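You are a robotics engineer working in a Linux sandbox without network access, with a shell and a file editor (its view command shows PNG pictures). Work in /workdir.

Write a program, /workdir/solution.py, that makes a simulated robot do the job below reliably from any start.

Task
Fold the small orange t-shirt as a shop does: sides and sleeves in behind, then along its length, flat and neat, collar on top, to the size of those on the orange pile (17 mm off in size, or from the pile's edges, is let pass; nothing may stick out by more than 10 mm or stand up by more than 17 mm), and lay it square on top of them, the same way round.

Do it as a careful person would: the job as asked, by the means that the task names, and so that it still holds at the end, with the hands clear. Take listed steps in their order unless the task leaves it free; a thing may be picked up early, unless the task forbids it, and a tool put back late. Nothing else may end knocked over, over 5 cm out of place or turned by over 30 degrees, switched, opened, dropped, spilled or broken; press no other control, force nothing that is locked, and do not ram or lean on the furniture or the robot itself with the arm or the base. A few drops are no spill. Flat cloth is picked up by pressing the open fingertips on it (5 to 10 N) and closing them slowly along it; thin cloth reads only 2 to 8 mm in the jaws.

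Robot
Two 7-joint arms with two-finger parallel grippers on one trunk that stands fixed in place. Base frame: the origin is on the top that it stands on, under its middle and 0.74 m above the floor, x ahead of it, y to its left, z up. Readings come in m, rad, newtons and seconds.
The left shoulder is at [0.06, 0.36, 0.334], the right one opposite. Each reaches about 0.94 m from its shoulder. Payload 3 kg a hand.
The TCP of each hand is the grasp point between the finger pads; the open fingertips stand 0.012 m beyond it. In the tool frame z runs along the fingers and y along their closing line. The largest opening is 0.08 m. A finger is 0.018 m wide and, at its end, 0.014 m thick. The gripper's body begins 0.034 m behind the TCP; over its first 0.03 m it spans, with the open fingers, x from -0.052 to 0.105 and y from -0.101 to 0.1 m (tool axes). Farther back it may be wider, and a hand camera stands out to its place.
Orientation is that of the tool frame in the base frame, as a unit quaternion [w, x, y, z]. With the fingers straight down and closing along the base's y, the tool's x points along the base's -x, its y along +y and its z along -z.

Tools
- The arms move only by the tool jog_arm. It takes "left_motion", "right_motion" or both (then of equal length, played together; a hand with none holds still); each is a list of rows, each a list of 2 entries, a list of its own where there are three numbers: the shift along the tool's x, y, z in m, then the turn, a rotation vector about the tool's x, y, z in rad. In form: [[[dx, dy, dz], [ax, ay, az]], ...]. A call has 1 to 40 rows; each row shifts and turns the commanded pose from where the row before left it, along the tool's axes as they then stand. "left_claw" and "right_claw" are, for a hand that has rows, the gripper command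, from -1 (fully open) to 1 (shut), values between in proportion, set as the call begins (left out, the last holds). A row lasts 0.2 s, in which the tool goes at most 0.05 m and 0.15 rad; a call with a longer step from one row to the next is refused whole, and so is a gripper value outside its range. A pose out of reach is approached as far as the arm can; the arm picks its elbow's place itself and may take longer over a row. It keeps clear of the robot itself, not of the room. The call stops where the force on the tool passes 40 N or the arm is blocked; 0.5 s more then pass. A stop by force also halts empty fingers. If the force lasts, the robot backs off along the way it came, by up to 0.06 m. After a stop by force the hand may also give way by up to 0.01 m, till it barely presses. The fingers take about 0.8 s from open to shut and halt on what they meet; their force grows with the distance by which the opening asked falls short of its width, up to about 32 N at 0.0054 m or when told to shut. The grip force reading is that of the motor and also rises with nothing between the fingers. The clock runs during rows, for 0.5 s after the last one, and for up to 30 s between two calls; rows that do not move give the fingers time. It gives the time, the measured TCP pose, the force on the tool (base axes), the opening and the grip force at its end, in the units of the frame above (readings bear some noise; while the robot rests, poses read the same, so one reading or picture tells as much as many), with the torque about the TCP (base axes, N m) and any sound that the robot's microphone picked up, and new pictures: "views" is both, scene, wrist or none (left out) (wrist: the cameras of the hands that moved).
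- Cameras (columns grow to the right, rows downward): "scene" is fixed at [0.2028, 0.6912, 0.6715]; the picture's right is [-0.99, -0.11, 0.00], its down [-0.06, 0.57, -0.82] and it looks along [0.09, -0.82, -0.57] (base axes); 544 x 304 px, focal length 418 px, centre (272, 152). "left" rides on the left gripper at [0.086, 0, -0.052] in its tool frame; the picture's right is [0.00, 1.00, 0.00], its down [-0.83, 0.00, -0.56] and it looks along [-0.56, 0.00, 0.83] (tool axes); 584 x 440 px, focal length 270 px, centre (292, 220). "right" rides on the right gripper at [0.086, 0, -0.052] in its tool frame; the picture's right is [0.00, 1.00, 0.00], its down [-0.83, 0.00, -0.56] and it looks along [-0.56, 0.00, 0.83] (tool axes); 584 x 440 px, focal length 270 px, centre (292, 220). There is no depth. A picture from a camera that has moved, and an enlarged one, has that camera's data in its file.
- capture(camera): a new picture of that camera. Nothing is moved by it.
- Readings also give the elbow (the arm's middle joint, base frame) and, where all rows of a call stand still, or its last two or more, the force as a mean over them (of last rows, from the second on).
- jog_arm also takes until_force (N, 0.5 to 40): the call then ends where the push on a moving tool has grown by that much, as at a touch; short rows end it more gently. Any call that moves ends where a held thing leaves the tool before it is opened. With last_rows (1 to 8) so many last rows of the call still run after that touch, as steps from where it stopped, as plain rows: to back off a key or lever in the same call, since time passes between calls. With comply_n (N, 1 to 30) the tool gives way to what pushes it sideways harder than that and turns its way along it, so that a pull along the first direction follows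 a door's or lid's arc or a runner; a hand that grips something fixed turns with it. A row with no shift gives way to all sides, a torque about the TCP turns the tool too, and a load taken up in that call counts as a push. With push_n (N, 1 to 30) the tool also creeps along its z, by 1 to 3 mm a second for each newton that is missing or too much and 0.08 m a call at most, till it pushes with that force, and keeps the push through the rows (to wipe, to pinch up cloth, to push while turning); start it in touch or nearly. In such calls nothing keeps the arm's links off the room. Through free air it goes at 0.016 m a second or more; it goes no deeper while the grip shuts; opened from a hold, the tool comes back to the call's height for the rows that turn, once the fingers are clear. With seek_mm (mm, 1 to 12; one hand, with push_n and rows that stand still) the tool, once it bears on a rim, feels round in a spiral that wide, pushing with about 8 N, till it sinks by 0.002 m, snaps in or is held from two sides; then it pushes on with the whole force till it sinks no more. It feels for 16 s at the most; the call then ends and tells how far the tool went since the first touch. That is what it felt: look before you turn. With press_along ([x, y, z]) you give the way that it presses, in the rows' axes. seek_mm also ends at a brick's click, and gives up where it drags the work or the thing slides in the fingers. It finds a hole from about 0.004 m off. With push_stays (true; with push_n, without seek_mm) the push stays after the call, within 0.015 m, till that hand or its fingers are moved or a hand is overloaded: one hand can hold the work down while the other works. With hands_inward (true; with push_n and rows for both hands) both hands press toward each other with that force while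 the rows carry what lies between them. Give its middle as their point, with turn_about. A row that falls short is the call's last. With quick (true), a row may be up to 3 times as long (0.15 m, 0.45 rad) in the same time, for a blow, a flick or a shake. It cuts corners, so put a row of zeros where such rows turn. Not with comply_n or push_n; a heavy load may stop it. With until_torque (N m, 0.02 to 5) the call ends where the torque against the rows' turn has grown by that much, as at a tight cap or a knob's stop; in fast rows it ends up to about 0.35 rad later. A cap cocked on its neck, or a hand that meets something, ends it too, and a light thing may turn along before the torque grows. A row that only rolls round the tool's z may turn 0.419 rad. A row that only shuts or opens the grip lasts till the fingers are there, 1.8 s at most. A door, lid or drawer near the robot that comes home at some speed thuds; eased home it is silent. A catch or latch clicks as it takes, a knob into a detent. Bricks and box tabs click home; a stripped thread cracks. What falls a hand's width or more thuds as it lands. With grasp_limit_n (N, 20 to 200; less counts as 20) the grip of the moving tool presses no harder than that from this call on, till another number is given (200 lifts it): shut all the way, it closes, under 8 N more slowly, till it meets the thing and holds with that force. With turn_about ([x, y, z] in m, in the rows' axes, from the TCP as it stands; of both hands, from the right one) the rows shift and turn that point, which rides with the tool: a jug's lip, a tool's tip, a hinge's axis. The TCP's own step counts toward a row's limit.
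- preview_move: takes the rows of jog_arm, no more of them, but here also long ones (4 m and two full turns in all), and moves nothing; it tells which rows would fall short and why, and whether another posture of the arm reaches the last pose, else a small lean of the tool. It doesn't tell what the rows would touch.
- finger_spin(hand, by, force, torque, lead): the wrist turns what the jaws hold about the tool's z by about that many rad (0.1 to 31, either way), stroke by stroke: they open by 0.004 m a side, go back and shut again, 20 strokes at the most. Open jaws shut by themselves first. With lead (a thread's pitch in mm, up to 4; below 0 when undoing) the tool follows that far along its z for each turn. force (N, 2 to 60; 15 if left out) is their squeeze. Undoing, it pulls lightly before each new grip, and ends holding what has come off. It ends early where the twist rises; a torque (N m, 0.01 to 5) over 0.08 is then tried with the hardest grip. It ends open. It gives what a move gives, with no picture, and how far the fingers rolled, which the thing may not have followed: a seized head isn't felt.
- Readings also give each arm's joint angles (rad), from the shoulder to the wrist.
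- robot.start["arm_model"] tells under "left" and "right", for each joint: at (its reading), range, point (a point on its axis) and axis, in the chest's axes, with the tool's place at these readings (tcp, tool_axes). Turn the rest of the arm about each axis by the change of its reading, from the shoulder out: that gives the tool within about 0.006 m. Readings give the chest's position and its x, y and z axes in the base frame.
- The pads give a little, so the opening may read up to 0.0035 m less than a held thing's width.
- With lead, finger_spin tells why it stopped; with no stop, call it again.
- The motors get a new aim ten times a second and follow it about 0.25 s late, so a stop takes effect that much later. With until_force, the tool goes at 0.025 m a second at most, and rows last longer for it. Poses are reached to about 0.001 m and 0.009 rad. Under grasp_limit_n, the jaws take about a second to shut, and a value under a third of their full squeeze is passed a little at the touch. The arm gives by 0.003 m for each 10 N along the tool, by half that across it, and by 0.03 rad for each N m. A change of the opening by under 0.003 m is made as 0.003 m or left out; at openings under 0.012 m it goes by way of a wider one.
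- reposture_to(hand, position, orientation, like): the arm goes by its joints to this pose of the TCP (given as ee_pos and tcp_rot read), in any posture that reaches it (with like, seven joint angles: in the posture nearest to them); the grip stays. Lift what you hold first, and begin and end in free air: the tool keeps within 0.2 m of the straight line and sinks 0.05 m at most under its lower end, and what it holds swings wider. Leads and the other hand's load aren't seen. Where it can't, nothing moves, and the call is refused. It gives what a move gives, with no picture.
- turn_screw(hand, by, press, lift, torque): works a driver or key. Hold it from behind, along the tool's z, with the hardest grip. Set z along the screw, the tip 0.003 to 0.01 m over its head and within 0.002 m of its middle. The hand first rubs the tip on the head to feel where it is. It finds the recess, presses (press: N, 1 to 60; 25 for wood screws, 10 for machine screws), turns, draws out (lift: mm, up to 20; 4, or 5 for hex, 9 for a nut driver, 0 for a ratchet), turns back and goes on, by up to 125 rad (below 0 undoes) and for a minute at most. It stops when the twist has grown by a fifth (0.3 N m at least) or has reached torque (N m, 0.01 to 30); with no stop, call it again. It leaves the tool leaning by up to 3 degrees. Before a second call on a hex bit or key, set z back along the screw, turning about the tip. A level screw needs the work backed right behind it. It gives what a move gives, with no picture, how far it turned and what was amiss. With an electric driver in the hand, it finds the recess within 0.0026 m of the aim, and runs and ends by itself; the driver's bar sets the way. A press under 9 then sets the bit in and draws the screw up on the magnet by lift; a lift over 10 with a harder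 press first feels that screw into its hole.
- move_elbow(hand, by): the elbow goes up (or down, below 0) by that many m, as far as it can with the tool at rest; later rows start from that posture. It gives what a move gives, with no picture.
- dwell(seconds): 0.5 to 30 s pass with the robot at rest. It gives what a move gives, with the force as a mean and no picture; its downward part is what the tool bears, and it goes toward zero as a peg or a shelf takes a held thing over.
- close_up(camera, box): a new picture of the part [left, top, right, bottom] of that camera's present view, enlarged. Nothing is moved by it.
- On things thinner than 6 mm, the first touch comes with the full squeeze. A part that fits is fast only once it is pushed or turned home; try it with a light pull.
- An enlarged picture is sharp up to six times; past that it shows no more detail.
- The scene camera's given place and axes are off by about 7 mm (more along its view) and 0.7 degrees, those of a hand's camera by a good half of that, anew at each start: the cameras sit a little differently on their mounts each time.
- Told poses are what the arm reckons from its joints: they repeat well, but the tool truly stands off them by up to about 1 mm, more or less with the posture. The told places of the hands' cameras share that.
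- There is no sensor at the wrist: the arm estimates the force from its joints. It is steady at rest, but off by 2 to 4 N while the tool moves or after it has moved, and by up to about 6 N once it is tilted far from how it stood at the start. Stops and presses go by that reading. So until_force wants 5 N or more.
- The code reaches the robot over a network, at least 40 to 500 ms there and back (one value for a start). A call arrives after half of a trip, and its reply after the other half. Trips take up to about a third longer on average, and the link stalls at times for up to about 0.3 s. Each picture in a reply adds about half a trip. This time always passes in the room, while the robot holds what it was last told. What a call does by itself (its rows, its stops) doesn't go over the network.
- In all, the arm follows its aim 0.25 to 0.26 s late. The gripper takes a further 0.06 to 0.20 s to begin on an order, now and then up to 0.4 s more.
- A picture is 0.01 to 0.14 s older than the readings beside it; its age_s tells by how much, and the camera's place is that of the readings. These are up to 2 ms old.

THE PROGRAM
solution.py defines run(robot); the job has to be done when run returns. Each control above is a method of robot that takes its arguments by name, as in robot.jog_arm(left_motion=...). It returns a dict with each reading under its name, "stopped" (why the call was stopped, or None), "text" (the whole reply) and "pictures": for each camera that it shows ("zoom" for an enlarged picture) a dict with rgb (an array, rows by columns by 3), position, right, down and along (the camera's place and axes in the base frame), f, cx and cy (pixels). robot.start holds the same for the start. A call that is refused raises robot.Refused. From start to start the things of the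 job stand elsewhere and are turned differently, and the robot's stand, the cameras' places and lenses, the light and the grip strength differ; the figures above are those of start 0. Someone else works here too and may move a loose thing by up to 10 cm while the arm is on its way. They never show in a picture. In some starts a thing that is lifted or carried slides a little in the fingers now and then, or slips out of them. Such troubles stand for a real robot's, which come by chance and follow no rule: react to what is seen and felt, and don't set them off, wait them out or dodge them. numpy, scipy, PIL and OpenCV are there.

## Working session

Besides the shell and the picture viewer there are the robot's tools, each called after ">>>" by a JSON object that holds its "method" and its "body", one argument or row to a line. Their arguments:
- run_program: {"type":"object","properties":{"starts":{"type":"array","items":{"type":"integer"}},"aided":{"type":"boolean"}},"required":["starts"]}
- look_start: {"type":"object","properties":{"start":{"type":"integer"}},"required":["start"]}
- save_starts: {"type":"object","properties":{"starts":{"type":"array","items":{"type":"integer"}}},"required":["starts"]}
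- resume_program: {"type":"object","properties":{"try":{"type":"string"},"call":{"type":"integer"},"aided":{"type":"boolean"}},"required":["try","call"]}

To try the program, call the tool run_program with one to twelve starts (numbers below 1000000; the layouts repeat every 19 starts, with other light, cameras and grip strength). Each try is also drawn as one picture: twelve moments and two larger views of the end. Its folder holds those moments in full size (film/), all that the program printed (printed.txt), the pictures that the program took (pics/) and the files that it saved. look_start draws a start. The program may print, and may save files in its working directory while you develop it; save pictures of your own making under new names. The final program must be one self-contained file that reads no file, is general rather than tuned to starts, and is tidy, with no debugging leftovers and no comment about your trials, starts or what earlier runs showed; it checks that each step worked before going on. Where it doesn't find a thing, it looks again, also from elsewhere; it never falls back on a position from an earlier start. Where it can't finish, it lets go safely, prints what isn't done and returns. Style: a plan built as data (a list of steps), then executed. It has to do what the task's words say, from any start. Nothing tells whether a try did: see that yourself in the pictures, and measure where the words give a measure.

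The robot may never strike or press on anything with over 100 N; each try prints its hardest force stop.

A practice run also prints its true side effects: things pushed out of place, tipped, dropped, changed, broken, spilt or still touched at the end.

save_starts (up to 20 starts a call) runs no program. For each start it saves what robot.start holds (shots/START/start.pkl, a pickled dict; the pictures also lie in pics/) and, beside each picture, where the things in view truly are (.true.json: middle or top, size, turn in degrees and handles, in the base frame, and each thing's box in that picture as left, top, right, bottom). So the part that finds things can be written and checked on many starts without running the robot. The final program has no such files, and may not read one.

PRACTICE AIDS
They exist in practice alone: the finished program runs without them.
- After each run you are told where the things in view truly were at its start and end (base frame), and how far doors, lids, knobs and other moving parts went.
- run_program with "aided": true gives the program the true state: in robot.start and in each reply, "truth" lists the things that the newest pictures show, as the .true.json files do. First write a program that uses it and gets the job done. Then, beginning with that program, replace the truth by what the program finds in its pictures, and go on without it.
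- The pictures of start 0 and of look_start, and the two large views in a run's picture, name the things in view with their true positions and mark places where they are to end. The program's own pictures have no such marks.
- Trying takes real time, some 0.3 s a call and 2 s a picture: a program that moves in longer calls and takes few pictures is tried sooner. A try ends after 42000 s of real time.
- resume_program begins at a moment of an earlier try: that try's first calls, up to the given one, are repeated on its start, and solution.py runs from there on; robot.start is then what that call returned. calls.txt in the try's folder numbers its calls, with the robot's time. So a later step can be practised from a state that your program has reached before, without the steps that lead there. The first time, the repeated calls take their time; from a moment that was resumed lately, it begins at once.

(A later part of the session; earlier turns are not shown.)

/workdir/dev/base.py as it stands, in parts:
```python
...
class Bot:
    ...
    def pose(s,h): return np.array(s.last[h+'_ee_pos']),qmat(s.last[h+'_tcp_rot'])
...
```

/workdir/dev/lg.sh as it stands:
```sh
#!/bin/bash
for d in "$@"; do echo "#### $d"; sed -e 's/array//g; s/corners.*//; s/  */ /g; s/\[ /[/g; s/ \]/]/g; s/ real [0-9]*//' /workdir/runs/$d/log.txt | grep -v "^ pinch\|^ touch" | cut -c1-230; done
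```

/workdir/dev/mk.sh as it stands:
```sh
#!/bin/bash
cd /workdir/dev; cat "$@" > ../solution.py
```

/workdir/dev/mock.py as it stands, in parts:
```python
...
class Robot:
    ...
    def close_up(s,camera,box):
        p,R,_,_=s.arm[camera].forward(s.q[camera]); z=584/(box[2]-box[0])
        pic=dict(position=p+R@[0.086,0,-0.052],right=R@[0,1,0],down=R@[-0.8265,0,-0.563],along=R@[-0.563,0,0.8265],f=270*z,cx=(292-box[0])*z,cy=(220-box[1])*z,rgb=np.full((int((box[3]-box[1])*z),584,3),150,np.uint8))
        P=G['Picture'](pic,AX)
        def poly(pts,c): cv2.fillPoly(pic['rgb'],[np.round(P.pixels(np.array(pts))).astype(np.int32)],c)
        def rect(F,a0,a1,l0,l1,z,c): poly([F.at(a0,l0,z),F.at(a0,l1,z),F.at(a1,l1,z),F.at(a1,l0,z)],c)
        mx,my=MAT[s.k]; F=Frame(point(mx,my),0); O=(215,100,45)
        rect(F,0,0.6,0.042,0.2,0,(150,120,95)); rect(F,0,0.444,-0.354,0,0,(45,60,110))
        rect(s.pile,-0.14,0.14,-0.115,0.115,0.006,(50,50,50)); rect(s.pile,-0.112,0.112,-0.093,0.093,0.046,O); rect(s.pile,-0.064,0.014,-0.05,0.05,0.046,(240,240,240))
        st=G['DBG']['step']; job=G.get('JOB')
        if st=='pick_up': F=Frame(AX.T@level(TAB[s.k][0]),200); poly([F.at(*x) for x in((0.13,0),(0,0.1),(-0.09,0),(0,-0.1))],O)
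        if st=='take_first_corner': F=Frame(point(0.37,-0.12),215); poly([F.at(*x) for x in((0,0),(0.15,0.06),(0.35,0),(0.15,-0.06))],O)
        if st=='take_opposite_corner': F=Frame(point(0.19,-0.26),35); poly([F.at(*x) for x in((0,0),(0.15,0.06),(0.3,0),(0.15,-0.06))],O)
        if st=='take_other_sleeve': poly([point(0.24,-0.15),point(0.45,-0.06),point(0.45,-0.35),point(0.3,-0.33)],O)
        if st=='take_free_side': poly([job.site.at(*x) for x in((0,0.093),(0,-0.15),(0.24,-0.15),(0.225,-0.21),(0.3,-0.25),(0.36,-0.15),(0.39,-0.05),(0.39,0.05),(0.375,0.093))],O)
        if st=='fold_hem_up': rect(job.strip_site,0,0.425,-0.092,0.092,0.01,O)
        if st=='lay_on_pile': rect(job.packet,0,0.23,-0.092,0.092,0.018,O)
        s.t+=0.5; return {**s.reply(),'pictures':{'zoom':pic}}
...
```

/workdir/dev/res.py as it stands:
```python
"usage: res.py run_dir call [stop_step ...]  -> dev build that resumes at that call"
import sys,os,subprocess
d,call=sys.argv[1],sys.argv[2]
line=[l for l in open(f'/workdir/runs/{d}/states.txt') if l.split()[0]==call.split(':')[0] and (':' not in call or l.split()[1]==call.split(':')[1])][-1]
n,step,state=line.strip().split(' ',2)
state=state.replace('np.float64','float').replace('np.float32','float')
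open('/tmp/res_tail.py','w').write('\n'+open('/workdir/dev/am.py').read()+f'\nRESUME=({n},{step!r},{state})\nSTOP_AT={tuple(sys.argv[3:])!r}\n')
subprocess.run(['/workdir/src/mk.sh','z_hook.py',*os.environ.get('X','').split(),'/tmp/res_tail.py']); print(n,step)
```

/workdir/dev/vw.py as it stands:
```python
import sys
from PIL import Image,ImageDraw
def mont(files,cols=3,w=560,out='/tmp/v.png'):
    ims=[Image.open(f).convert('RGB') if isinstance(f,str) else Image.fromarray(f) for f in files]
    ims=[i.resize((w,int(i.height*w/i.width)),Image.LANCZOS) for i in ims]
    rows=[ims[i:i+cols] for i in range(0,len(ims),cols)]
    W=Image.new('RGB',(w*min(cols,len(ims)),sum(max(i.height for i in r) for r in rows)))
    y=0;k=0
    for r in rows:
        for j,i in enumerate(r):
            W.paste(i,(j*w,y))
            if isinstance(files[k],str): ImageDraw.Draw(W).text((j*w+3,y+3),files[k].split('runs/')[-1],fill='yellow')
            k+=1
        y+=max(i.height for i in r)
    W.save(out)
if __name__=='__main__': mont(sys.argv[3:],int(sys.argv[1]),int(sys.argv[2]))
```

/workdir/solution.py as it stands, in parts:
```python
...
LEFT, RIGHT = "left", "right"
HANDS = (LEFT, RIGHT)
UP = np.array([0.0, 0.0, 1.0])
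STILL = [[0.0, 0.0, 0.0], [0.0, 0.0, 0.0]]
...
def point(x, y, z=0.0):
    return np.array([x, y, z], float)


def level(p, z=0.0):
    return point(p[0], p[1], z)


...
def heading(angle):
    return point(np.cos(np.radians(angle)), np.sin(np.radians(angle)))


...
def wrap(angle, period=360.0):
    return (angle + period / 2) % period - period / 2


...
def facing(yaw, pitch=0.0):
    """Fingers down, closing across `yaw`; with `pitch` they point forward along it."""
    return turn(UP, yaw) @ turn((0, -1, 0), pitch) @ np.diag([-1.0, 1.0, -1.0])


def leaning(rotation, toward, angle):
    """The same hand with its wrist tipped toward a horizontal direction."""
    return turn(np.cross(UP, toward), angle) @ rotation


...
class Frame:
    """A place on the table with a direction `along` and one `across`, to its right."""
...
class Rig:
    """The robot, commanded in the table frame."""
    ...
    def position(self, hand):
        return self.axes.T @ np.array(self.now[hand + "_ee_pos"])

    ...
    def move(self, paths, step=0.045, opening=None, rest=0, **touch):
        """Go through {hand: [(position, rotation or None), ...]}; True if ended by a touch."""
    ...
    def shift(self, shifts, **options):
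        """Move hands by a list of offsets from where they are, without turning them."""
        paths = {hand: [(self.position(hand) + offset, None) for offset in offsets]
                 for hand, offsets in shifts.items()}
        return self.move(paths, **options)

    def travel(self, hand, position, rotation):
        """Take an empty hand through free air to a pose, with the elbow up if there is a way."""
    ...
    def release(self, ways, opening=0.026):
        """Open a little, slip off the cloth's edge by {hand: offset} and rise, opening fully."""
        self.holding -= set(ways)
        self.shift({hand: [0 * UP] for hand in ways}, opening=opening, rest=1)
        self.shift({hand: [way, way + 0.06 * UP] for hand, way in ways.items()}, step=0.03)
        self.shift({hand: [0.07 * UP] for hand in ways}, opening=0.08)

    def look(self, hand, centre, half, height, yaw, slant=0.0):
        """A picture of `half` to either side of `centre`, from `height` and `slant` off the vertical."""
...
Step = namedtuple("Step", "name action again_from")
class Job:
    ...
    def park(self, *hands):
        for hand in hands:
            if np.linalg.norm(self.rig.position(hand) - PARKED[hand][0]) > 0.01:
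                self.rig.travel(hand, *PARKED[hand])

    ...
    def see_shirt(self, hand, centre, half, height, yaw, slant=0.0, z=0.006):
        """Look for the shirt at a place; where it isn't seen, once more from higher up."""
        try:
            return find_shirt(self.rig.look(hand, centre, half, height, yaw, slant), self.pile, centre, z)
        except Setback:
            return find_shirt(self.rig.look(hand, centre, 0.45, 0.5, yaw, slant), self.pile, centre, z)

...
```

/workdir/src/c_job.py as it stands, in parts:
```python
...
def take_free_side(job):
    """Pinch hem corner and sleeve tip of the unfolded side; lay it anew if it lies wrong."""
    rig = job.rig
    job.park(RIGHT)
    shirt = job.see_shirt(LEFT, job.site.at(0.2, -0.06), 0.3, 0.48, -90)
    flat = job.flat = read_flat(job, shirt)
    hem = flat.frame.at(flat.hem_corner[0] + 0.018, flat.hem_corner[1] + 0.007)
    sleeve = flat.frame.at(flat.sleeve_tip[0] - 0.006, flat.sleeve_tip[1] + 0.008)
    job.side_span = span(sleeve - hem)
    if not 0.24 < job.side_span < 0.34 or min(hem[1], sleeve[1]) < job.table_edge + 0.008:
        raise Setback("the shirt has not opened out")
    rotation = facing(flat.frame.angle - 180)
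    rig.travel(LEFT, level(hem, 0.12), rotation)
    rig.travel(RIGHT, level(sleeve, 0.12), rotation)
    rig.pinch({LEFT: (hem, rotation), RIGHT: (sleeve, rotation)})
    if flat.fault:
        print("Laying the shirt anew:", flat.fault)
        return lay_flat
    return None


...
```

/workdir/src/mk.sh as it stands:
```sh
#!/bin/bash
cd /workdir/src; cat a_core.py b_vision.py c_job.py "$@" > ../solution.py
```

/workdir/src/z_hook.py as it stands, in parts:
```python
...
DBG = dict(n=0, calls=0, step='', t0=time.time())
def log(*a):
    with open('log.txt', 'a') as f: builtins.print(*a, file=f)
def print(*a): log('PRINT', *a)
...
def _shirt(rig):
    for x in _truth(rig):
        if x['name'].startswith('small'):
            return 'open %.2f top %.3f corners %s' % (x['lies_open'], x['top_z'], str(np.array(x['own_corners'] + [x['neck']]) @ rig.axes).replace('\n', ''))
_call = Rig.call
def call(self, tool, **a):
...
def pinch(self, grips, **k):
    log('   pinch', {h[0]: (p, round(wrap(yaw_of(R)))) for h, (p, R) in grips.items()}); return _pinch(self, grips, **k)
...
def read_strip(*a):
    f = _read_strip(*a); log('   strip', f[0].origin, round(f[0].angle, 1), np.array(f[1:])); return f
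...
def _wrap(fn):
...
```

```bash
cd /workdir; ls runs/022_start0 runs/022_start0/film; cat runs/022_start0/states.txt | cut -c1-600; cat dev/tab.py; cat start0/pics/000_scene.true.json 2>/dev/null | head -60; ls shots/0 shots/0/pics
```

```text
runs/022_start0:
01_survey.pkl
02_pick_up.pkl
03_make_room.pkl
04_make_room.pkl
05_take_first_corner.pkl
06_take_opposite_corner.pkl
07_take_other_sleeve.pkl
08_take_free_side.pkl
09_take_free_side.pkl
10_take_free_side.pkl
11_fold_hem_up.pkl
12_return_board.pkl
13_return_board.pkl
14_return_board.pkl
15_lay_on_pile.pkl
16_check_pile.pkl
calls.txt
film
film.png
log.txt
pics
printed.txt
solution.py
states.txt

runs/022_start0/film:
00_0s.png
01_20s.png
02_38s.png
03_60s.png
04_79s.png
05_100s.png
06_117s.png
07_140s.png
08_165s.png
09_203s.png
10_244s.png
11_286s.png
0 survey {'table_edge': None, 'site': None, 'strip_site': None, 'pile': None, 'pushed': 0.0, 'flat': None, 'side_span': 0.285, 'packet': None, 'holding': []}
5 pick_up {'table_edge': -0.35599999999999976, 'site': ('Frame', [0.4499843529695948, -0.17463532242606186, 0.0], 163), 'strip_site': ('Frame', [0.44200000000000006, -0.24599999999999977, 0.0], 180), 'pile': ('Pile', ('Frame', [0.522418737411499, -0.10893650352954865, 0.0], 102.20047092437744), 0.2209484726190567, 0.18396519124507904), 'pushed': 0.0, 'flat': None, 'side_span': 0.285, 'packet': None, 'holding': []}
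12 make_room {'table_edge': -0.35599999999999976, 'site': ('Frame', [0.4499843529695948, -0.17463532242606186, 0.0], 163), 'strip_site': ('Frame', [0.44200000000000006, -0.24599999999999977, 0.0], 180), 'pile': ('Pile', ('Frame', [0.522418737411499, -0.10893650352954865, 0.0], 102.20047092437744), 0.2209484726190567, 0.18396519124507904), 'pushed': 0.0, 'flat': None, 'side_span': 0.285, 'packet': None, 'holding': ['right']}
22 draw_out_right {'table_edge': -0.35599999999999976, 'site': ('Frame', [0.4499843529695948, -0.17463532242606186, 0.0], 163), 'strip_site': ('Frame', [0.44200000000000006, -0.24599999999999977, 0.0], 180), 'pile': ('Pile', ('Frame', [0.6752942800521851, -0.07717637717723846, 0.0], 104.03646945953369), 0.2163420021533966, 0.17947614192962646), 'pushed': 0.14472466162604697, 'flat': None, 'side_span': 0.285, 'packet': None, 'holding': ['right']}
29 take_first_corner {'table_edge': -0.35599999999999976, 'site': ('Frame', [0.4499843529695948, -0.17463532242606186, 0.0], 163), 'strip_site': ('Frame', [0.44200000000000006, -0.24599999999999977, 0.0], 180), 'pile': ('Pile', ('Frame', [0.6752942800521851, -0.07717637717723846, 0.0], 104.03646945953369), 0.2163420021533966, 0.17947614192962646), 'pushed': 0.14472466162604697, 'flat': None, 'side_span': 0.285, 'packet': None, 'holding': []}
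35 draw_out_left {'table_edge': -0.35599999999999976, 'site': ('Frame', [0.4499843529695948, -0.17463532242606186, 0.0], 163), 'strip_site': ('Frame', [0.44200000000000006, -0.24599999999999977, 0.0], 180), 'pile': ('Pile', ('Frame', [0.6752942800521851, -0.07717637717723846, 0.0], 104.03646945953369), 0.2163420021533966, 0.17947614192962646), 'pushed': 0.14472466162604697, 'flat': None, 'side_span': 0.285, 'packet': None, 'holding': ['left']}
38 take_opposite_corner {'table_edge': -0.35599999999999976, 'site': ('Frame', [0.4499843529695948, -0.17463532242606186, 0.0], 163), 'strip_site': ('Frame', [0.44200000000000006, -0.24599999999999977, 0.0], 180), 'pile': ('Pile', ('Frame', [0.6752942800521851, -0.07717637717723846, 0.0], 104.03646945953369), 0.2163420021533966, 0.17947614192962646), 'pushed': 0.14472466162604697, 'flat': None, 'side_span': 0.285, 'packet': None, 'holding': ['left']}
44 lay_doubled {'table_edge': -0.35599999999999976, 'site': ('Frame', [0.4499843529695948, -0.17463532242606186, 0.0], 163), 'strip_site': ('Frame', [0.44200000000000006, -0.24599999999999977, 0.0], 180), 'pile': ('Pile', ('Frame', [0.6752942800521851, -0.07717637717723846, 0.0], 104.03646945953369), 0.2163420021533966, 0.17947614192962646), 'pushed': 0.14472466162604697, 'flat': None, 'side_span': 0.285, 'packet': None, 'holding': ['left', 'right']}
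51 take_other_sleeve {'table_edge': -0.35599999999999976, 'site': ('Frame', [0.4499843529695948, -0.17463532242606186, 0.0], 163), 'strip_site': ('Frame', [0.44200000000000006, -0.24599999999999977, 0.0], 180), 'pile': ('Pile', ('Frame', [0.6752942800521851, -0.07717637717723846, 0.0], 104.03646945953369), 0.2163420021533966, 0.17947614192962646), 'pushed': 0.14472466162604697, 'flat': None, 'side_span': 0.285, 'packet': None, 'holding': ['left']}
57 lay_flat {'table_edge': -0.35599999999999976, 'site': ('Frame', [0.4499843529695948, -0.17463532242606186, 0.0], 163), 'strip_site': ('Frame', [0.44200000000000006, -0.24599999999999977, 0.0], 180), 'pile': ('Pile', ('Frame', [0.6752942800521851, -0.07717637717723846, 0.0], 104.03646945953369), 0.2163420021533966, 0.17947614192962646), 'pushed': 0.14472466162604697, 'flat': None, 'side_span': 0.285, 'packet': None, 'holding': ['left', 'right']}
62 take_free_side {'table_edge': -0.35599999999999976, 'site': ('Frame', [0.4499843529695948, -0.17463532242606186, 0.0], 163), 'strip_site': ('Frame', [0.44200000000000006, -0.24599999999999977, 0.0], 180), 'pile': ('Pile', ('Frame', [0.6752942800521851, -0.07717637717723846, 0.0], 104.03646945953369), 0.2163420021533966, 0.17947614192962646), 'pushed': 0.14472466162604697, 'flat': None, 'side_span': 0.285, 'packet': None, 'holding': []}
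71 lay_flat {'table_edge': -0.35599999999999976, 'site': ('Frame', [0.4499843529695948, -0.17463532242606186, 0.0], 163), 'strip_site': ('Frame', [0.44200000000000006, -0.24599999999999977, 0.0], 180), 'pile': ('Pile', ('Frame', [0.6752942800521851, -0.07717637717723846, 0.0], 104.03646945953369), 0.2163420021533966, 0.17947614192962646), 'pushed': 0.14472466162604697, 'flat': ('Flat', ('Frame', [0.4680244115016529, -0.1824414323217325, 0.0], np.float64(165.4896256302981)), [-0.000794089855747129, -0.1508376465859088], [0.323205899710049, -0.258794469879319], 'its length is off'), 'side_span':
76 take_free_side {'table_edge': -0.35599999999999976, 'site': ('Frame', [0.4499843529695948, -0.17463532242606186, 0.0], 163), 'strip_site': ('Frame', [0.44200000000000006, -0.24599999999999977, 0.0], 180), 'pile': ('Pile', ('Frame', [0.6752942800521851, -0.07717637717723846, 0.0], 104.03646945953369), 0.2163420021533966, 0.17947614192962646), 'pushed': 0.14472466162604697, 'flat': ('Flat', ('Frame', [0.4680244115016529, -0.1824414323217325, 0.0], np.float64(165.4896256302981)), [-0.000794089855747129, -0.1508376465859088], [0.323205899710049, -0.258794469879319], 'its length is off'), 'side_
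85 lay_flat {'table_edge': -0.35599999999999976, 'site': ('Frame', [0.4499843529695948, -0.17463532242606186, 0.0], 163), 'strip_site': ('Frame', [0.44200000000000006, -0.24599999999999977, 0.0], 180), 'pile': ('Pile', ('Frame', [0.6752942800521851, -0.07717637717723846, 0.0], 104.03646945953369), 0.2163420021533966, 0.17947614192962646), 'pushed': 0.14472466162604697, 'flat': ('Flat', ('Frame', [0.45627696599114415, -0.17894297866555625, 0.0], np.float64(165.88460798675976)), [0.0021488171795568185, -0.15895179943476404], [0.31010969500817315, -0.25230309869710443], 'it lies face up'), 'side_
90 take_free_side {'table_edge': -0.35599999999999976, 'site': ('Frame', [0.4499843529695948, -0.17463532242606186, 0.0], 163), 'strip_site': ('Frame', [0.44200000000000006, -0.24599999999999977, 0.0], 180), 'pile': ('Pile', ('Frame', [0.6752942800521851, -0.07717637717723846, 0.0], 104.03646945953369), 0.2163420021533966, 0.17947614192962646), 'pushed': 0.14472466162604697, 'flat': ('Flat', ('Frame', [0.45627696599114415, -0.17894297866555625, 0.0], np.float64(165.88460798675976)), [0.0021488171795568185, -0.15895179943476404], [0.31010969500817315, -0.25230309869710443], 'it lies face up'), 
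99 fold_second_side {'table_edge': -0.35599999999999976, 'site': ('Frame', [0.4499843529695948, -0.17463532242606186, 0.0], 163), 'strip_site': ('Frame', [0.44200000000000006, -0.24599999999999977, 0.0], 180), 'pile': ('Pile', ('Frame', [0.6752942800521851, -0.07717637717723846, 0.0], 104.03646945953369), 0.2163420021533966, 0.17947614192962646), 'pushed': 0.14472466162604697, 'flat': ('Flat', ('Frame', [0.45315662974522836, -0.1743887443267311, 0.0], np.float64(167.11098383641274)), [0.011637286905655122, -0.16503192188828505], [0.33237308665887183, -0.2412978898410734], ''), 'side_span': 0.3
103 fold_hem_up {'table_edge': -0.35599999999999976, 'site': ('Frame', [0.4499843529695948, -0.17463532242606186, 0.0], 163), 'strip_site': ('Frame', [0.44200000000000006, -0.24599999999999977, 0.0], 180), 'pile': ('Pile', ('Frame', [0.6752942800521851, -0.07717637717723846, 0.0], 104.03646945953369), 0.2163420021533966, 0.17947614192962646), 'pushed': 0.14472466162604697, 'flat': ('Flat', ('Frame', [0.45315662974522836, -0.1743887443267311, 0.0], np.float64(167.11098383641274)), [0.011637286905655122, -0.16503192188828505], [0.33237308665887183, -0.2412978898410734], ''), 'side_span': 0.30613
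118 return_board {'table_edge': -0.35599999999999976, 'site': ('Frame', [0.4499843529695948, -0.17463532242606186, 0.0], 163), 'strip_site': ('Frame', [0.44200000000000006, -0.24599999999999977, 0.0], 180), 'pile': ('Pile', ('Frame', [0.6752942800521851, -0.07717637717723846, 0.0], 104.03646945953369), 0.2163420021533966, 0.17947614192962646), 'pushed': 0.14472466162604697, 'flat': ('Flat', ('Frame', [0.45315662974522836, -0.1743887443267311, 0.0], np.float64(167.11098383641274)), [0.011637286905655122, -0.16503192188828505], [0.33237308665887183, -0.2412978898410734], ''), 'side_span': 0.3061
129 lay_on_pile {'table_edge': -0.35599999999999976, 'site': ('Frame', [0.4499843529695948, -0.17463532242606186, 0.0], 163), 'strip_site': ('Frame', [0.44200000000000006, -0.24599999999999977, 0.0], 180), 'pile': ('Pile', ('Frame', [0.5385783910751343, -0.11212973296642303, 0.0], 107.10275268554688), 0.21732942759990692, 0.1789511740207672), 'pushed': 0.002882404589026888, 'flat': ('Flat', ('Frame', [0.45315662974522836, -0.1743887443267311, 0.0], np.float64(167.11098383641274)), [0.011637286905655122, -0.16503192188828505], [0.33237308665887183, -0.2412978898410734], ''), 'side_span': 0.3061
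141 check_pile {'table_edge': -0.35599999999999976, 'site': ('Frame', [0.4499843529695948, -0.17463532242606186, 0.0], 163), 'strip_site': ('Frame', [0.44200000000000006, -0.24599999999999977, 0.0], 180), 'pile': ('Pile', ('Frame', [0.5385783910751343, -0.11212973296642303, 0.0], 107.10275268554688), 0.21732942759990692, 0.1789511740207672), 'pushed': 0.002882404589026888, 'flat': ('Flat', ('Frame', [0.45315662974522836, -0.1743887443267311, 0.0], np.float64(167.11098383641274)), [0.011637286905655122, -0.16503192188828505], [0.33237308665887183, -0.2412978898410734], ''), 'side_span': 0.30613
TAB=[([0.178, 0.033], [0.441, 0.303], 55.0), ([0.265, 0.038], [0.524, 0.274], 50.0), ([0.333, 0.108], [0.664, 0.365], 22.0), ([0.41, 0.063], [0.586, 0.225], 36.0), ([0.325, 0.08], [0.545, 0.306], 68.0), ([0.418, 0.038], [0.725, 0.3], 64.0), ([0.281, 0.017], [0.557, 0.267], 57.0), ([0.294, 0.146], [0.53, 0.407], 26.0), ([0.315, 0.054], [0.489, 0.226], 54.0), ([0.322, 0.066], [0.583, 0.307], 73.0), ([0.467, 0.026], [0.586, 0.249], 36.0), ([0.405, 0.122], [0.627, 0.384], 59.0), ([0.2, 0.043], [0.481, 0.309], 54.0), ([0.351, 0.061], [0.565, 0.166], 43.0), ([0.248, 0.156], [0.503, 0.289], 59.0), ([0.289, 0.151], [0.554, 0.421], 65.0), ([0.389, 0.03], [0.638, 0.24], 44.0), ([0.276, 0.008], [0.617, 0.247], 27.0), ([0.213, -0.051], [0.415, 0.191], 56.0)]
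shots/0:
pics
start.pkl

shots/0/pics:
000_left.json
000_left.png
000_left.true.json
000_right.json
000_right.png
000_right.true.json
000_scene.json
000_scene.png
000_scene.true.json
```

View /workdir/start0/pics/000_scene.png

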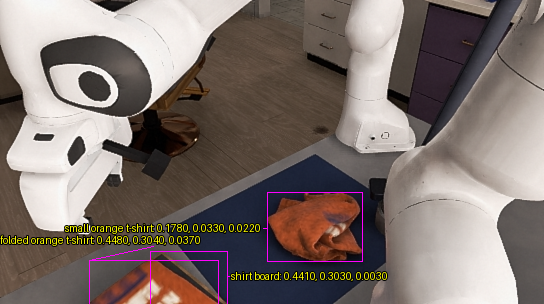

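```bash
cd /workdir; python3 -c "
import json
print(json.dumps(json.load(open('shots/0/pics/000_scene.true.json')))[:3000])"; python3 dev/v2.py 3 500 runs/022_start0/{08,10,11,15,16}_*.pkl runs/022_start0/14_*.pkl
```

```text
{"time_s": 0.0, "things": [{"name": "small orange t-shirt", "centre": [0.178, 0.033, 0.022], "corners": [[0.259, -0.044, 0.015], [0.252, 0.094, 0.016], [0.089, 0.099, 0.01], [0.119, -0.082, 0.005]], "top_z": 0.065, "own_corners": [[0.227, 0.007, 0.003], [0.171, 0.033, 0.002], [0.208, 0.097, 0.001], [0.114, -0.072, 0.002]], "lies_open": 0.22, "neck": [0.122, 0.048, 0.002], "box": [267, 192, 362, 261]}, {"name": "folded orange t-shirt", "centre": [0.448, 0.304, 0.037], "size": [0.189, 0.229, 0.021], "yaw": 57.0, "tilt": 0, "foot_top_z": [0.027, 0.048], "box": [89, 260, 218, 304]}, {"name": "folded orange t-shirt", "centre": [0.432, 0.303, 0.016], "size": [0.189, 0.229, 0.021], "yaw": 54.0, "tilt": 0, "foot_top_z": [0.004, 0.028]}, {"name": "shirt board", "centre": [0.441, 0.303, 0.003], "size": [0.23, 0.28, 0.006], "yaw": 55.0, "tilt": 0, "foot_top_z": [0.0, 0.006], "box": [150, 251, 227, 304]}]}
```

View /tmp/v.png

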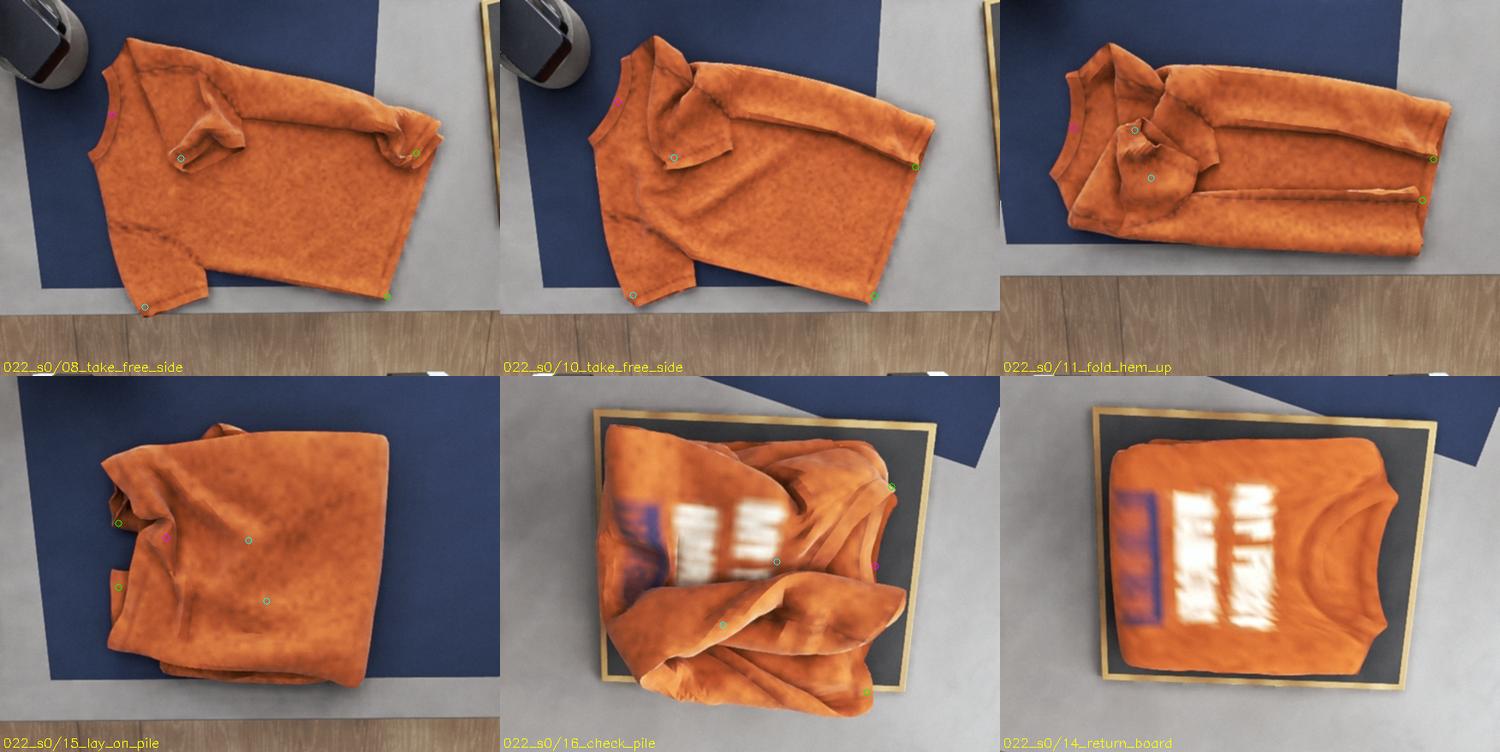

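```bash
cd /workdir; sed -e 's/array//g; s/  */ /g; s/\[ /[/g; s/ \]/]/g' runs/022_start0/log.txt | grep -v "^ pinch" | tail -42 | cut -c1-330; nproc; cat runs/022_start0/printed.txt | tail -20
```

```text
 touch 44 ('r', ([0.174, -0.29 , 0.017]), 0.0032, [0.8, 2.8, 5.8]) gap 0.375
STEP lay_doubled call 44 t=82 real 612 ('l', 0.0043) ('r', 0.0032)
 touch 46 ('r', ([0.272, -0.495, 0.381]), 0.003, [-1.2, 2.0, 0.2]) gap 0.450
STEP take_other_sleeve call 51 t=98 real 737 ('l', 0.004)
 pic 07_take_other_sleeve open 0.52 top 0.123 corners [[0.476 -0.059 0.108] [0.373 -0.196 0.002] [0.436 -0.328 0.045] [0.193 -0.152 0.008] [0.314 -0.365 -0.023]]
 touch 57 ('r', ([0.197, -0.144, 0.015]), 0.002, [-0.1, 1.7, 4.6]) gap 0.287
STEP lay_flat call 57 t=104 real 787 ('l', 0.004) ('r', 0.002)
STEP take_free_side call 62 t=121 real 905
 pic 08_take_free_side open 0.77 top 0.031 corners [[0.453 -0.134 0.014] [0.436 -0.328 0.002] [0.094 -0.34 0.008] [0.153 -0.139 0.013] [0.067 -0.084 0.002]]
 flat [0.468 -0.182 0.] 165.5 [-0.001 -0.151] [0.323 -0.259] its length is off
 touch 71 ('l', ([0.415, -0.317, 0.015]), 0.003, [-0.9, 2.4, 6.6]) ('r', ([0.099, -0.345, 0.015]), 0.0025, [-0.2, 2.6, 5.4]) gap 0.318
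PRINT Laying the shirt anew: its length is off
STEP lay_flat call 71 t=136 real 942 ('l', 0.003) ('r', 0.0025)
STEP take_free_side call 76 t=152 real 1043
 pic 09_take_free_side open 0.70 top 0.049 corners [[0.419 -0.332 0.009] [0.461 -0.144 0.006] [0.117 -0.141 0.016] [0.098 -0.334 0.004] [0.125 -0.091 0.002]]
 flat [0.456 -0.179 0.] 165.9 [0.002 -0.159] [0.31 -0.252] it lies face up
 touch 85 ('l', ([0.4 , -0.322, 0.015]), 0.0027, [-0.8, -1.3, 6.1]) ('r', ([0.101, -0.342, 0.015]), 0.003, [1.6, 0.7, 1.1]) gap 0.300
PRINT Laying the shirt anew: it lies face up
STEP lay_flat call 85 t=167 real 1078 ('l', 0.0027) ('r', 0.003)
STEP take_free_side call 90 t=183 real 1185
 pic 10_take_free_side open 0.72 top 0.041 corners [[0.455 -0.151 0.007] [0.414 -0.328 0.002] [0.073 -0.326 0.001] [0.142 -0.139 0.011] [0.071 -0.07 0.002]]
 flat [0.453 -0.174 0.] 167.1 [0.012 -0.165] [0.332 -0.241] 
 touch 99 ('l', ([0.389, -0.322, 0.015]), 0.0025, [-1.5, 0.4, 6.5]) ('r', ([0.082, -0.329, 0.016]), 0.0022, [-0.4, 1.4, 4.6]) gap 0.307
STEP fold_second_side call 99 t=198 real 1213 ('l', 0.0025) ('r', 0.0022)
STEP fold_hem_up call 103 t=207 real 1265
 pic 11_fold_hem_up open 0.52 top 0.038 corners [[0.445 -0.216 0.007] [0.433 -0.262 0.016] [0.116 -0.187 0.02] [0.127 -0.237 0.007] [0.043 -0.182 0.004]]
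 strip [0.446 -0.24 0.] 175.1 [0.424 0.187]
 touch 112 ('l', ([0.443, -0.183, 0.018]), 0.0047, [-2.4, 0.8, 4.1]) ('r', ([0.434, -0.294, 0.018]), 0.0037, [-0.8, 3.0, 7.2]) gap 0.112
STEP return_board call 118 t=237 real 1411
 pic 12_return_board open 0.27 top 0.038 corners [[0.024 -0.18 0.014] [0.016 -0.231 0.002] [0.127 -0.194 0.016] [0.142 -0.243 0.007] [0.059 -0.19 0.002]]
 touch 123 ('l', ([0.827, -0.037, 0.016]), 0.08, [0.8, 1.8, 1.7]) gap 0.975
 pic 13_return_board open 0.27 top 0.038 corners [[0.024 -0.18 0.014] [0.016 -0.231 0.002] [0.127 -0.194 0.016] [0.142 -0.243 0.007] [0.059 -0.19 0.002]]
 pic 14_return_board open 0.27 top 0.038 corners [[0.024 -0.18 0.014] [0.016 -0.231 0.002] [0.127 -0.194 0.016] [0.142 -0.243 0.007] [0.059 -0.19 0.002]]
STEP lay_on_pile call 129 t=259 real 1445
 pic 15_lay_on_pile open 0.27 top 0.038 corners [[0.024 -0.18 0.014] [0.016 -0.231 0.002] [0.127 -0.194 0.016] [0.142 -0.243 0.007] [0.059 -0.19 0.002]]
 strip [0.231 -0.216 0.] 178.1 [0.214 0.194]
PRINT The folded shirt measures 0.214 by 0.194 m.
 touch 136 ('l', ([0.221, -0.216, 0.021]), 0.004, [-2.9, -0.9, 5.5]) gap 0.428
STEP check_pile call 141 t=282 real 1714
 pic 16_check_pile open 0.27 top 0.111 corners [[0.455 -0.031 0.056] [0.612 0.014 0.036] [0.531 -0.094 0.062] [0.587 -0.119 0.065] [0.511 -0.021 0.05]]
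PRINT The shirt is folded and lies on the pile.
END real 1720
2
```

```bash
cd /workdir/src; cat > x2.py <<'EOF'

# ---- experiment: turn the packet, then carry it with both hands
V = dict(turn='one', mode='collar', roll=8, half=0.074, opening=0.056)
def snap(job, name, cam='scene', box=None):
    DBG['n'] += 1; rig = job.rig
    r = _call(rig, 'capture', camera=cam) if box is None else _call(rig, 'close_up', camera=cam, box=box); DBG['calls'] += 1
    pickle.dump(dict(pic=next(iter(r['pictures'].values())), truth=r.get('truth'), axes=rig.axes), open('%02d_%s.pkl' % (DBG['n'], name), 'wb')); log('   snap', name, _shirt(rig))
def side_view(job, name, centre, yaw, hand=RIGHT, dist=0.27, z=0.13, pitch=35):
    R = facing(yaw, pitch); cam = level(centre, z) - dist * heading(yaw)
    try: job.rig.travel(hand, cam - R @ Rig.CAMERA, R); snap(job, name, hand, [120, 90, 464, 350])
    except Setback as e: log('   side view failed', e)
_rf = read_flat
def read_flat(job, shirt): return _rf(job, shirt)._replace(fault='')

def fold_hem_up(job):
    rig = job.rig
    job.park(RIGHT)
    shirt = job.see_shirt(LEFT, job.strip_site.at(0.2, 0), 0.26, 0.42, -90, z=0.01)
    frame, length, width = read_strip(shirt, job.strip_site, 0.39)
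    hands = {LEFT: (0.062, 11), RIGHT: (-0.062, 22)}
    def grips(frame, along, z):
        return {hand: (frame.at(along, across, z), facing(frame.angle + 90 * np.sign(across), lean)) for hand, (across, lean) in hands.items()}
    for hand, (place, rotation) in grips(frame, 0.006, 0.13).items():
        rig.travel(hand, place + 0.05 * np.sign(hands[hand][0]) * frame.across, rotation)
    rig.pinch(grips(frame, 0.004, 0.003), opening=0.04)
    fold = length - 0.233
    end = 2 * fold - 0.045
    radius = fold - 0.01
    poses = []
    for part in np.linspace(0, 1, 9)[1:]:
        poses.append(grips(frame, fold - radius * np.cos(np.pi * part) + (end - fold - radius) * part, 0.016 + 0.72 * radius * np.sin(np.pi * part) + 0.026 * part))
    rig.move({hand: [pose[hand] for pose in poses] for hand in HANDS}, step=0.032)
    rig.release({hand: 0.012 * frame.along for hand in HANDS})
    rig.shift({LEFT: [-0.1 * frame.along - 0.02 * frame.across], RIGHT: [-0.1 * frame.across]})
    job.packet = Frame(frame.at(fold, 0), frame.angle)
    job.park(RIGHT)

def turn_packet(job):
    rig = job.rig
    shirt = job.see_shirt(LEFT, job.packet.at(0.11, 0), 0.19, 0.32, -90, z=0.015)
    frame, length, width = read_strip(shirt, job.packet, job.pile.length)
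    centre, goal = frame.at(length / 2 - 0.01, 0), point(0.225, -0.205)
    total = wrap(job.pile.frame.angle + 180 - frame.angle); total = min(total, 90)
    if V['turn'] == 'one':
        yaw = frame.angle - 180 - 90
        rig.travel(LEFT, level(centre, 0.1), facing(yaw))
        rig.move({LEFT: [(level(centre, 0.035), None)]}, step=0.02)
        rig.call('jog_arm', left_motion=[STILL] * 2, push_n=4)
        z = rig.position(LEFT)[2]; log('   pressed at', z)
        rig.move({LEFT: [(level(centre + p * (goal - centre), z), facing(yaw + p * total)) for p in np.linspace(0, 1, 13)[1:]]}, step=0.02, push_n=4)
        snap(job, 'turned', 'left')
        rig.shift({LEFT: [0.12 * UP]})
    else:
        def grips(mid, angle, z):
            f = Frame(mid, angle)
            return {LEFT: (f.at(-0.065, 0, z), facing(angle, 10)), RIGHT: (f.at(0.065, 0, z), facing(angle + 180, 12))}
        def go(poses, **k): rig.move({hand: [pose[hand] for pose in poses] for hand in HANDS}, **k)
        for hand, (place, rotation) in grips(centre, frame.angle, 0.12).items(): rig.travel(hand, place, rotation)
        go([grips(centre, frame.angle, 0.035)], step=0.02)
        rig.call('jog_arm', left_motion=[STILL] * 2, right_motion=[STILL] * 2, push_n=4)
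        z = {h: rig.position(h)[2] for h in HANDS}; log('   pressed at', z)
        poses = [grips(centre + p * (goal - centre), frame.angle + p * total, 0) for p in np.linspace(0, 1, 13)[1:]]
        go([{h: (level(p[h][0], z[h]), p[h][1]) for h in HANDS} for p in poses], step=0.02, push_n=4)
        rig.shift({hand: [0.12 * UP] for hand in HANDS})
        job.park(RIGHT)
    job.packet = Frame(Frame(goal, frame.angle + total).at(0.01 - length / 2, 0), frame.angle + total)

def lay_on_pile(job):
    rig, pile = job.rig, job.pile
    shirt = job.see_shirt(LEFT, job.packet.at(0.11, 0), 0.19, 0.32, -90, z=0.015)
    frame, length, width = read_strip(shirt, job.packet, job.pile.length)
    half = V['half']
    hands = {LEFT: -1, RIGHT: 1}
    def grips(frame, along, z, flip=1, roll=0, leans=(8, 12)):
        return {hand: (frame.at(along, flip * side * half, z), leaning(facing(frame.angle + 90 * side * flip, lean), frame.along, roll)) for (hand, side), lean in zip(hands.items(), leans)}
    def go(poses, **k): rig.move({hand: [pose[hand] for pose in poses] for hand in HANDS}, **k)
    at = length - 0.035 if V['mode'] == 'collar' else 0.008
    roll = V['roll'] if V['mode'] == 'collar' else -V['roll']
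    up = grips(frame, at, 0.14, 1, roll)
    for hand in HANDS: rig.travel(hand, up[hand][0] + 0.03 * hands[hand] * frame.across, up[hand][1])
    rig.pinch(grips(frame, at, 0.006, 1, roll), opening=V['opening'])
    snap(job, 'pinched', 'right')
    P = pile.frame; end = pile.length / 2 + 0.005
    if V['mode'] == 'collar':
        go([grips(frame, at - 0.01, 0.08), grips(frame, at - 0.05, 0.16), grips(frame, at - 0.10, 0.22), grips(frame, at - 0.12, 0.3)], step=0.03)
        snap(job, 'lifted'); snap(job, 'lifted', 'right')
        go([grips(P, -end, 0.3, -1)], step=0.03, rest=2)
        snap(job, 'above')
        go([grips(P, along, z, -1, r) for along, z, r in ((-end, 0.255, 0), (0.04 - end, 0.235, 0), (0.1 - end, 0.2, 3), (0.15 - end, 0.15, 6), (end - 0.055, 0.11, 10), (end - 0.045, 0.085, 12))], step=0.02)
        snap(job, 'laid'); snap(job, 'laid', 'right')
        rig.release({hand: 0.022 * P.along for hand in HANDS}, opening=0.034)
    else:
        go([grips(frame, 0.02, 0.08), grips(frame, 0.06, 0.17), grips(frame, 0.1, 0.25), grips(frame, 0.1, 0.31)], step=0.03)
        snap(job, 'lifted'); snap(job, 'lifted', 'right')
        go([grips(P, end, 0.32, -1)], step=0.03, rest=2)
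        snap(job, 'above')
        go([grips(P, along, z, -1) for along, z in ((end, 0.275), (end - 0.04, 0.25), (end - 0.1, 0.205), (end - 0.16, 0.15), (0.035 - end, 0.11), (0.028 - end, 0.085))], step=0.02)
        snap(job, 'laid'); snap(job, 'laid', 'right')
        rig.release({hand: -0.02 * P.along for hand in HANDS}, opening=0.04)
    rig.shift({RIGHT: [point(-0.15, -0.1, 0.0)]})

def check_pile(job):
    frame = job.pile.frame
    job.park(RIGHT)
    job.rig.look(LEFT, frame.origin, 0.2, 0.36, frame.angle - 90)
    job.park(LEFT)
    side_view(job, 'side', frame.origin, 20, z=0.16)
def let_go(job): raise StopIteration
PLAN = [Step(s.name, _wrap(globals()[s.action.__name__]), s.again_from) if s.action.__name__ in ('fold_hem_up', 'lay_on_pile', 'check_pile') else s for s in PLAN]
PLAN.insert(-2, Step('turn', _wrap(turn_packet), PLAN[1].action))
EOF
./mk.sh z_hook.py x2.py; cd ..; sed -i "s/if st=='lay_on_pile': rect/if st in('lay_on_pile','turn_packet'): rect/" dev/mock.py; python3 dev/mock.py 0; sed -i "s/turn='one'/turn='two'/" solution.py;  python3 dev/mock.py 0
```

```text
0 t=301
    ('lay_flat', 'rpole') (0.017, 58, [0.21, 0.04, 0.19], [0.97, 0.22, 0.5, 2.22, -0.15, 0.74, 1.08])
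    ('fold_hem_up', 'arms') (0.012, 80, [0.44, -0.3, 0.07], [0.67, 0.7, 0.04, 1.75, 0.51, 0.8, -2.04])
    ('lay_on_pile', 'arms') (0.017, 127, [0.44, -0.02, 0.09], [1.62, 0.81, -0.45, 1.68, 0.09, 0.58, 0.27])
    ('lay_on_pile', 'rpole') (0.01, 127, [0.44, -0.02, 0.09], [1.62, 0.81, -0.45, 1.68, 0.09, 0.58, 0.27])
0 t=309
    ('lay_flat', 'rpole') (0.017, 58, [0.21, 0.04, 0.19], [0.97, 0.22, 0.5, 2.22, -0.15, 0.74, 1.08])
    ('fold_hem_up', 'arms') (0.012, 80, [0.44, -0.3, 0.07], [0.67, 0.7, 0.04, 1.75, 0.51, 0.8, -2.04])
    ('turn_packet', 'arms') (-0.021, 104, [0.11, -0.29, 0.14], [0.82, -0.23, 0.0, 2.89, -0.06, 0.62, 0.13])
    ('turn_packet', 'llim') (0.019, 109, [0.23, -0.14, 0.16], [-0.12, 0.33, 1.34, 2.48, 2.35, -0.56, -2.07])
    ('lay_on_pile', 'llim') (0.019, 110, [0.23, -0.14, 0.16], [-0.12, 0.33, 1.34, 2.48, 2.35, -0.56, -2.07])
    ('lay_on_pile', 'arms') (0.017, 128, [0.44, -0.02, 0.09], [1.62, 0.81, -0.45, 1.68, 0.09, 0.58, 0.27])
    ('lay_on_pile', 'rpole') (0.01, 128, [0.44, -0.02, 0.09], [1.62, 0.81, -0.45, 1.68, 0.09, 0.58, 0.27])
```

```bash
cd /workdir; X=x2.py python3 dev/res.py 022_start0 62; tail -3 solution.py | cut -c1-300
```

```text
62 take_free_side

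RESUME=(62,'take_free_side',{'table_edge': -0.35599999999999976, 'site': ('Frame', [0.4499843529695948, -0.17463532242606186, 0.0], 163), 'strip_site': ('Frame', [0.44200000000000006, -0.24599999999999977, 0.0], 180), 'pile': ('Pile', ('Frame', [0.6752942800521851, -0.07717637717723846, 0.0], 104.03
STOP_AT=()
```

>>> {"method": "resume_program", "body": {
  "try": "022_start0",
  "call": 62,
  "aided": true
}}

```text
start 0: the program ran to its end; ended at 127 s after 3 calls; force stops 0; side effects: kt board was pushed out of place; picture: runs/023_start0/film.png
truly, at the start (base frame, m): small orange t-shirt middle [0.178, 0.033, 0.022], its own corners (two of the hem, then the upper outer ends) [[0.227, 0.007, 0.003], [0.171, 0.033, 0.002], [0.208, 0.097, 0.001], [0.114, -0.072, 0.002]], the middle of its top edge [0.122, 0.048, 0.002], 22% lying open; folded orange t-shirt middle [0.448, 0.304, 0.037], turned 57.0 degrees; folded orange t-shirt middle [0.432, 0.303, 0.016], turned 54.0 degrees; shirt board middle [0.441, 0.303, 0.003], turned 55.0 degrees
truly, at the end (base frame, m): small orange t-shirt middle [0.285, 0.066, 0.005], its own corners (two of the hem, then the upper outer ends) [[0.415, 0.226, 0.014], [0.54, 0.076, 0.002], [0.307, -0.174, 0.008], [0.207, 0.01, 0.013]], the middle of its top edge [0.107, -0.012, 0.002], 77% lying open
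```

```bash
cd /workdir; cat runs/023_start0/log.txt; tail -5 runs/023_start0/calls.txt | cut -c1-400
```

```text
STEP take_free_side call 62 t=121 real 793
   pic 01_take_free_side open 0.77 top 0.031 corners [[ 0.453 -0.134  0.014] [ 0.436 -0.328  0.002] [ 0.094 -0.34   0.008] [ 0.153 -0.139  0.013] [ 0.067 -0.084  0.002]]
   flat [ 0.468 -0.182  0.   ] 165.5 [-0.    -0.151] [ 0.322 -0.261] its length is off
PRINT Could not take the other side: the shirt has not opened out.
STOPPED
END real 800
61 119.5 s jog_arm
62 120.7 s jog_arm
63 124.5 s reposture_to
64 126.6 s reposture_to
65 126.7 s close_up
```

```bash
cd /workdir; sed -i 's/if not 0.24 < job.side_span < 0.34 or min(hem\[1\], sleeve\[1\]) < job.table_edge + 0.008:/if not 0.24 < job.side_span < 0.37 or min(hem[1], sleeve[1]) < job.table_edge:/' src/c_job.py; grep -n "side_span < " src/c_job.py; X=x2.py python3 dev/res.py 022_start0 62
```

```text
276:    if not 0.24 < job.side_span < 0.37 or min(hem[1], sleeve[1]) < job.table_edge:
62 take_free_side
```

>>> {"method": "resume_program", "body": {
  "try": "022_start0",
  "call": 62,
  "aided": true
}}

```text
start 0: the program ran to its end; ended at 259 s after 75 calls; force stops 0; side effects: none; picture: runs/024_start0/film.png
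truly, at the start (base frame, m): small orange t-shirt middle [0.178, 0.033, 0.022], its own corners (two of the hem, then the upper outer ends) [[0.227, 0.007, 0.003], [0.171, 0.033, 0.002], [0.208, 0.097, 0.001], [0.114, -0.072, 0.002]], the middle of its top edge [0.122, 0.048, 0.002], 22% lying open; folded orange t-shirt middle [0.448, 0.304, 0.037], turned 57.0 degrees; folded orange t-shirt middle [0.432, 0.303, 0.016], turned 54.0 degrees; shirt board middle [0.441, 0.303, 0.003], turned 55.0 degrees
truly, at the end (base frame, m): small orange t-shirt middle [0.447, 0.317, 0.06], its own corners (two of the hem, then the upper outer ends) [[0.357, 0.333, 0.059], [0.346, 0.389, 0.048], [0.407, 0.272, 0.065], [0.47, 0.357, 0.062]], the middle of its top edge [0.362, 0.357, 0.058], 26% lying open; folded orange t-shirt middle [0.453, 0.305, 0.037], turned 60.0 degrees; folded orange t-shirt middle [0.437, 0.303, 0.016], turned 58.0 degrees; shirt board middle [0.446, 0.304, 0.003], turned 59.0 degrees
```

```bash
cd /workdir; dev/lg.sh 024_start0; grep touch runs/024_start0/log.txt | cut -c1-200; ls runs/024_start0/*.pkl | wc -l; python3 dev/v2.py 4 450 runs/024_start0/*.pkl
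```

```text
#### 024_start0
STEP take_free_side call 62 t=121
 pic 01_take_free_side open 0.77 top 0.031 
 flat [0.469 -0.181 0.] 165.7 [0. -0.152] [0.324 -0.261] its length is off
STEP fold_second_side call 71 t=136 ('l', 0.003) ('r', 0.0027)
STEP fold_hem_up call 75 t=145
 pic 02_fold_hem_up open 0.52 top 0.031 
 strip [0.447 -0.22 0.] 179.1 [0.431 0.179]
STEP return_board call 90 t=174
 pic 03_return_board open 0.28 top 0.048 
 pic 04_return_board open 0.28 top 0.048 
 pic 05_return_board open 0.28 top 0.048 
STEP turn_packet call 101 t=198
 pic 06_turn_packet open 0.28 top 0.048 
 strip [0.258 -0.215 0.] 180.0 [0.226 0.182]
 pressed at 0.0324
 snap turned open 0.28 top 0.041 
STEP lay_on_pile call 109 t=209
 pic 08_lay_on_pile open 0.28 top 0.042 
 strip [0.246 -0.118 0.] 250.6 [0.226 0.196]
 note 113 jog_arm ['right hand out of reach, approached as far as the arm can: row 9 (row 9: the arm would meet the other arm; short by 0.013 m and 0.0 rad)']
 snap pinched open 0.26 top 0.040 
 snap lifted open 0.11 top 0.309 
 snap lifted open 0.10 top 0.309 
 snap above open 0.09 top 0.311 
 snap laid open 0.22 top 0.098 
 snap laid open 0.22 top 0.098 
STEP check_pile call 130 t=246
 pic 15_check_pile open 0.26 top 0.092 
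 snap side open 0.26 top 0.092 
PRINT The shirt is folded and lies on the pile.
END
   touch 71 ('l', array([ 0.415, -0.317,  0.015]), 0.003, [-1.1, 2.0, 4.6]) ('r', array([ 0.099, -0.348,  0.015]), 0.0027, [0.5, 3.1, 2.2]) gap 0.318
   touch 84 ('l', array([ 0.443, -0.157,  0.018]), 0.0032, [-1.3, -0.8, 5.7]) ('r', array([ 0.443, -0.281,  0.018]), 0.004, [-0.3, -0.6, 7.8]) gap 0.123
   touch 95 ('l', array([ 0.826, -0.04 ,  0.015]), 0.08, [-1.1, -2.3, 0.7]) gap 0.972
   touch 117 ('l', array([ 0.252, -0.323,  0.018]), 0.007, [-0.6, 0.1, 6.0]) ('r', array([ 0.113, -0.273,  0.021]), 0.0025, [-0.8, 2.7, 6.2]) gap 0.147
16
```

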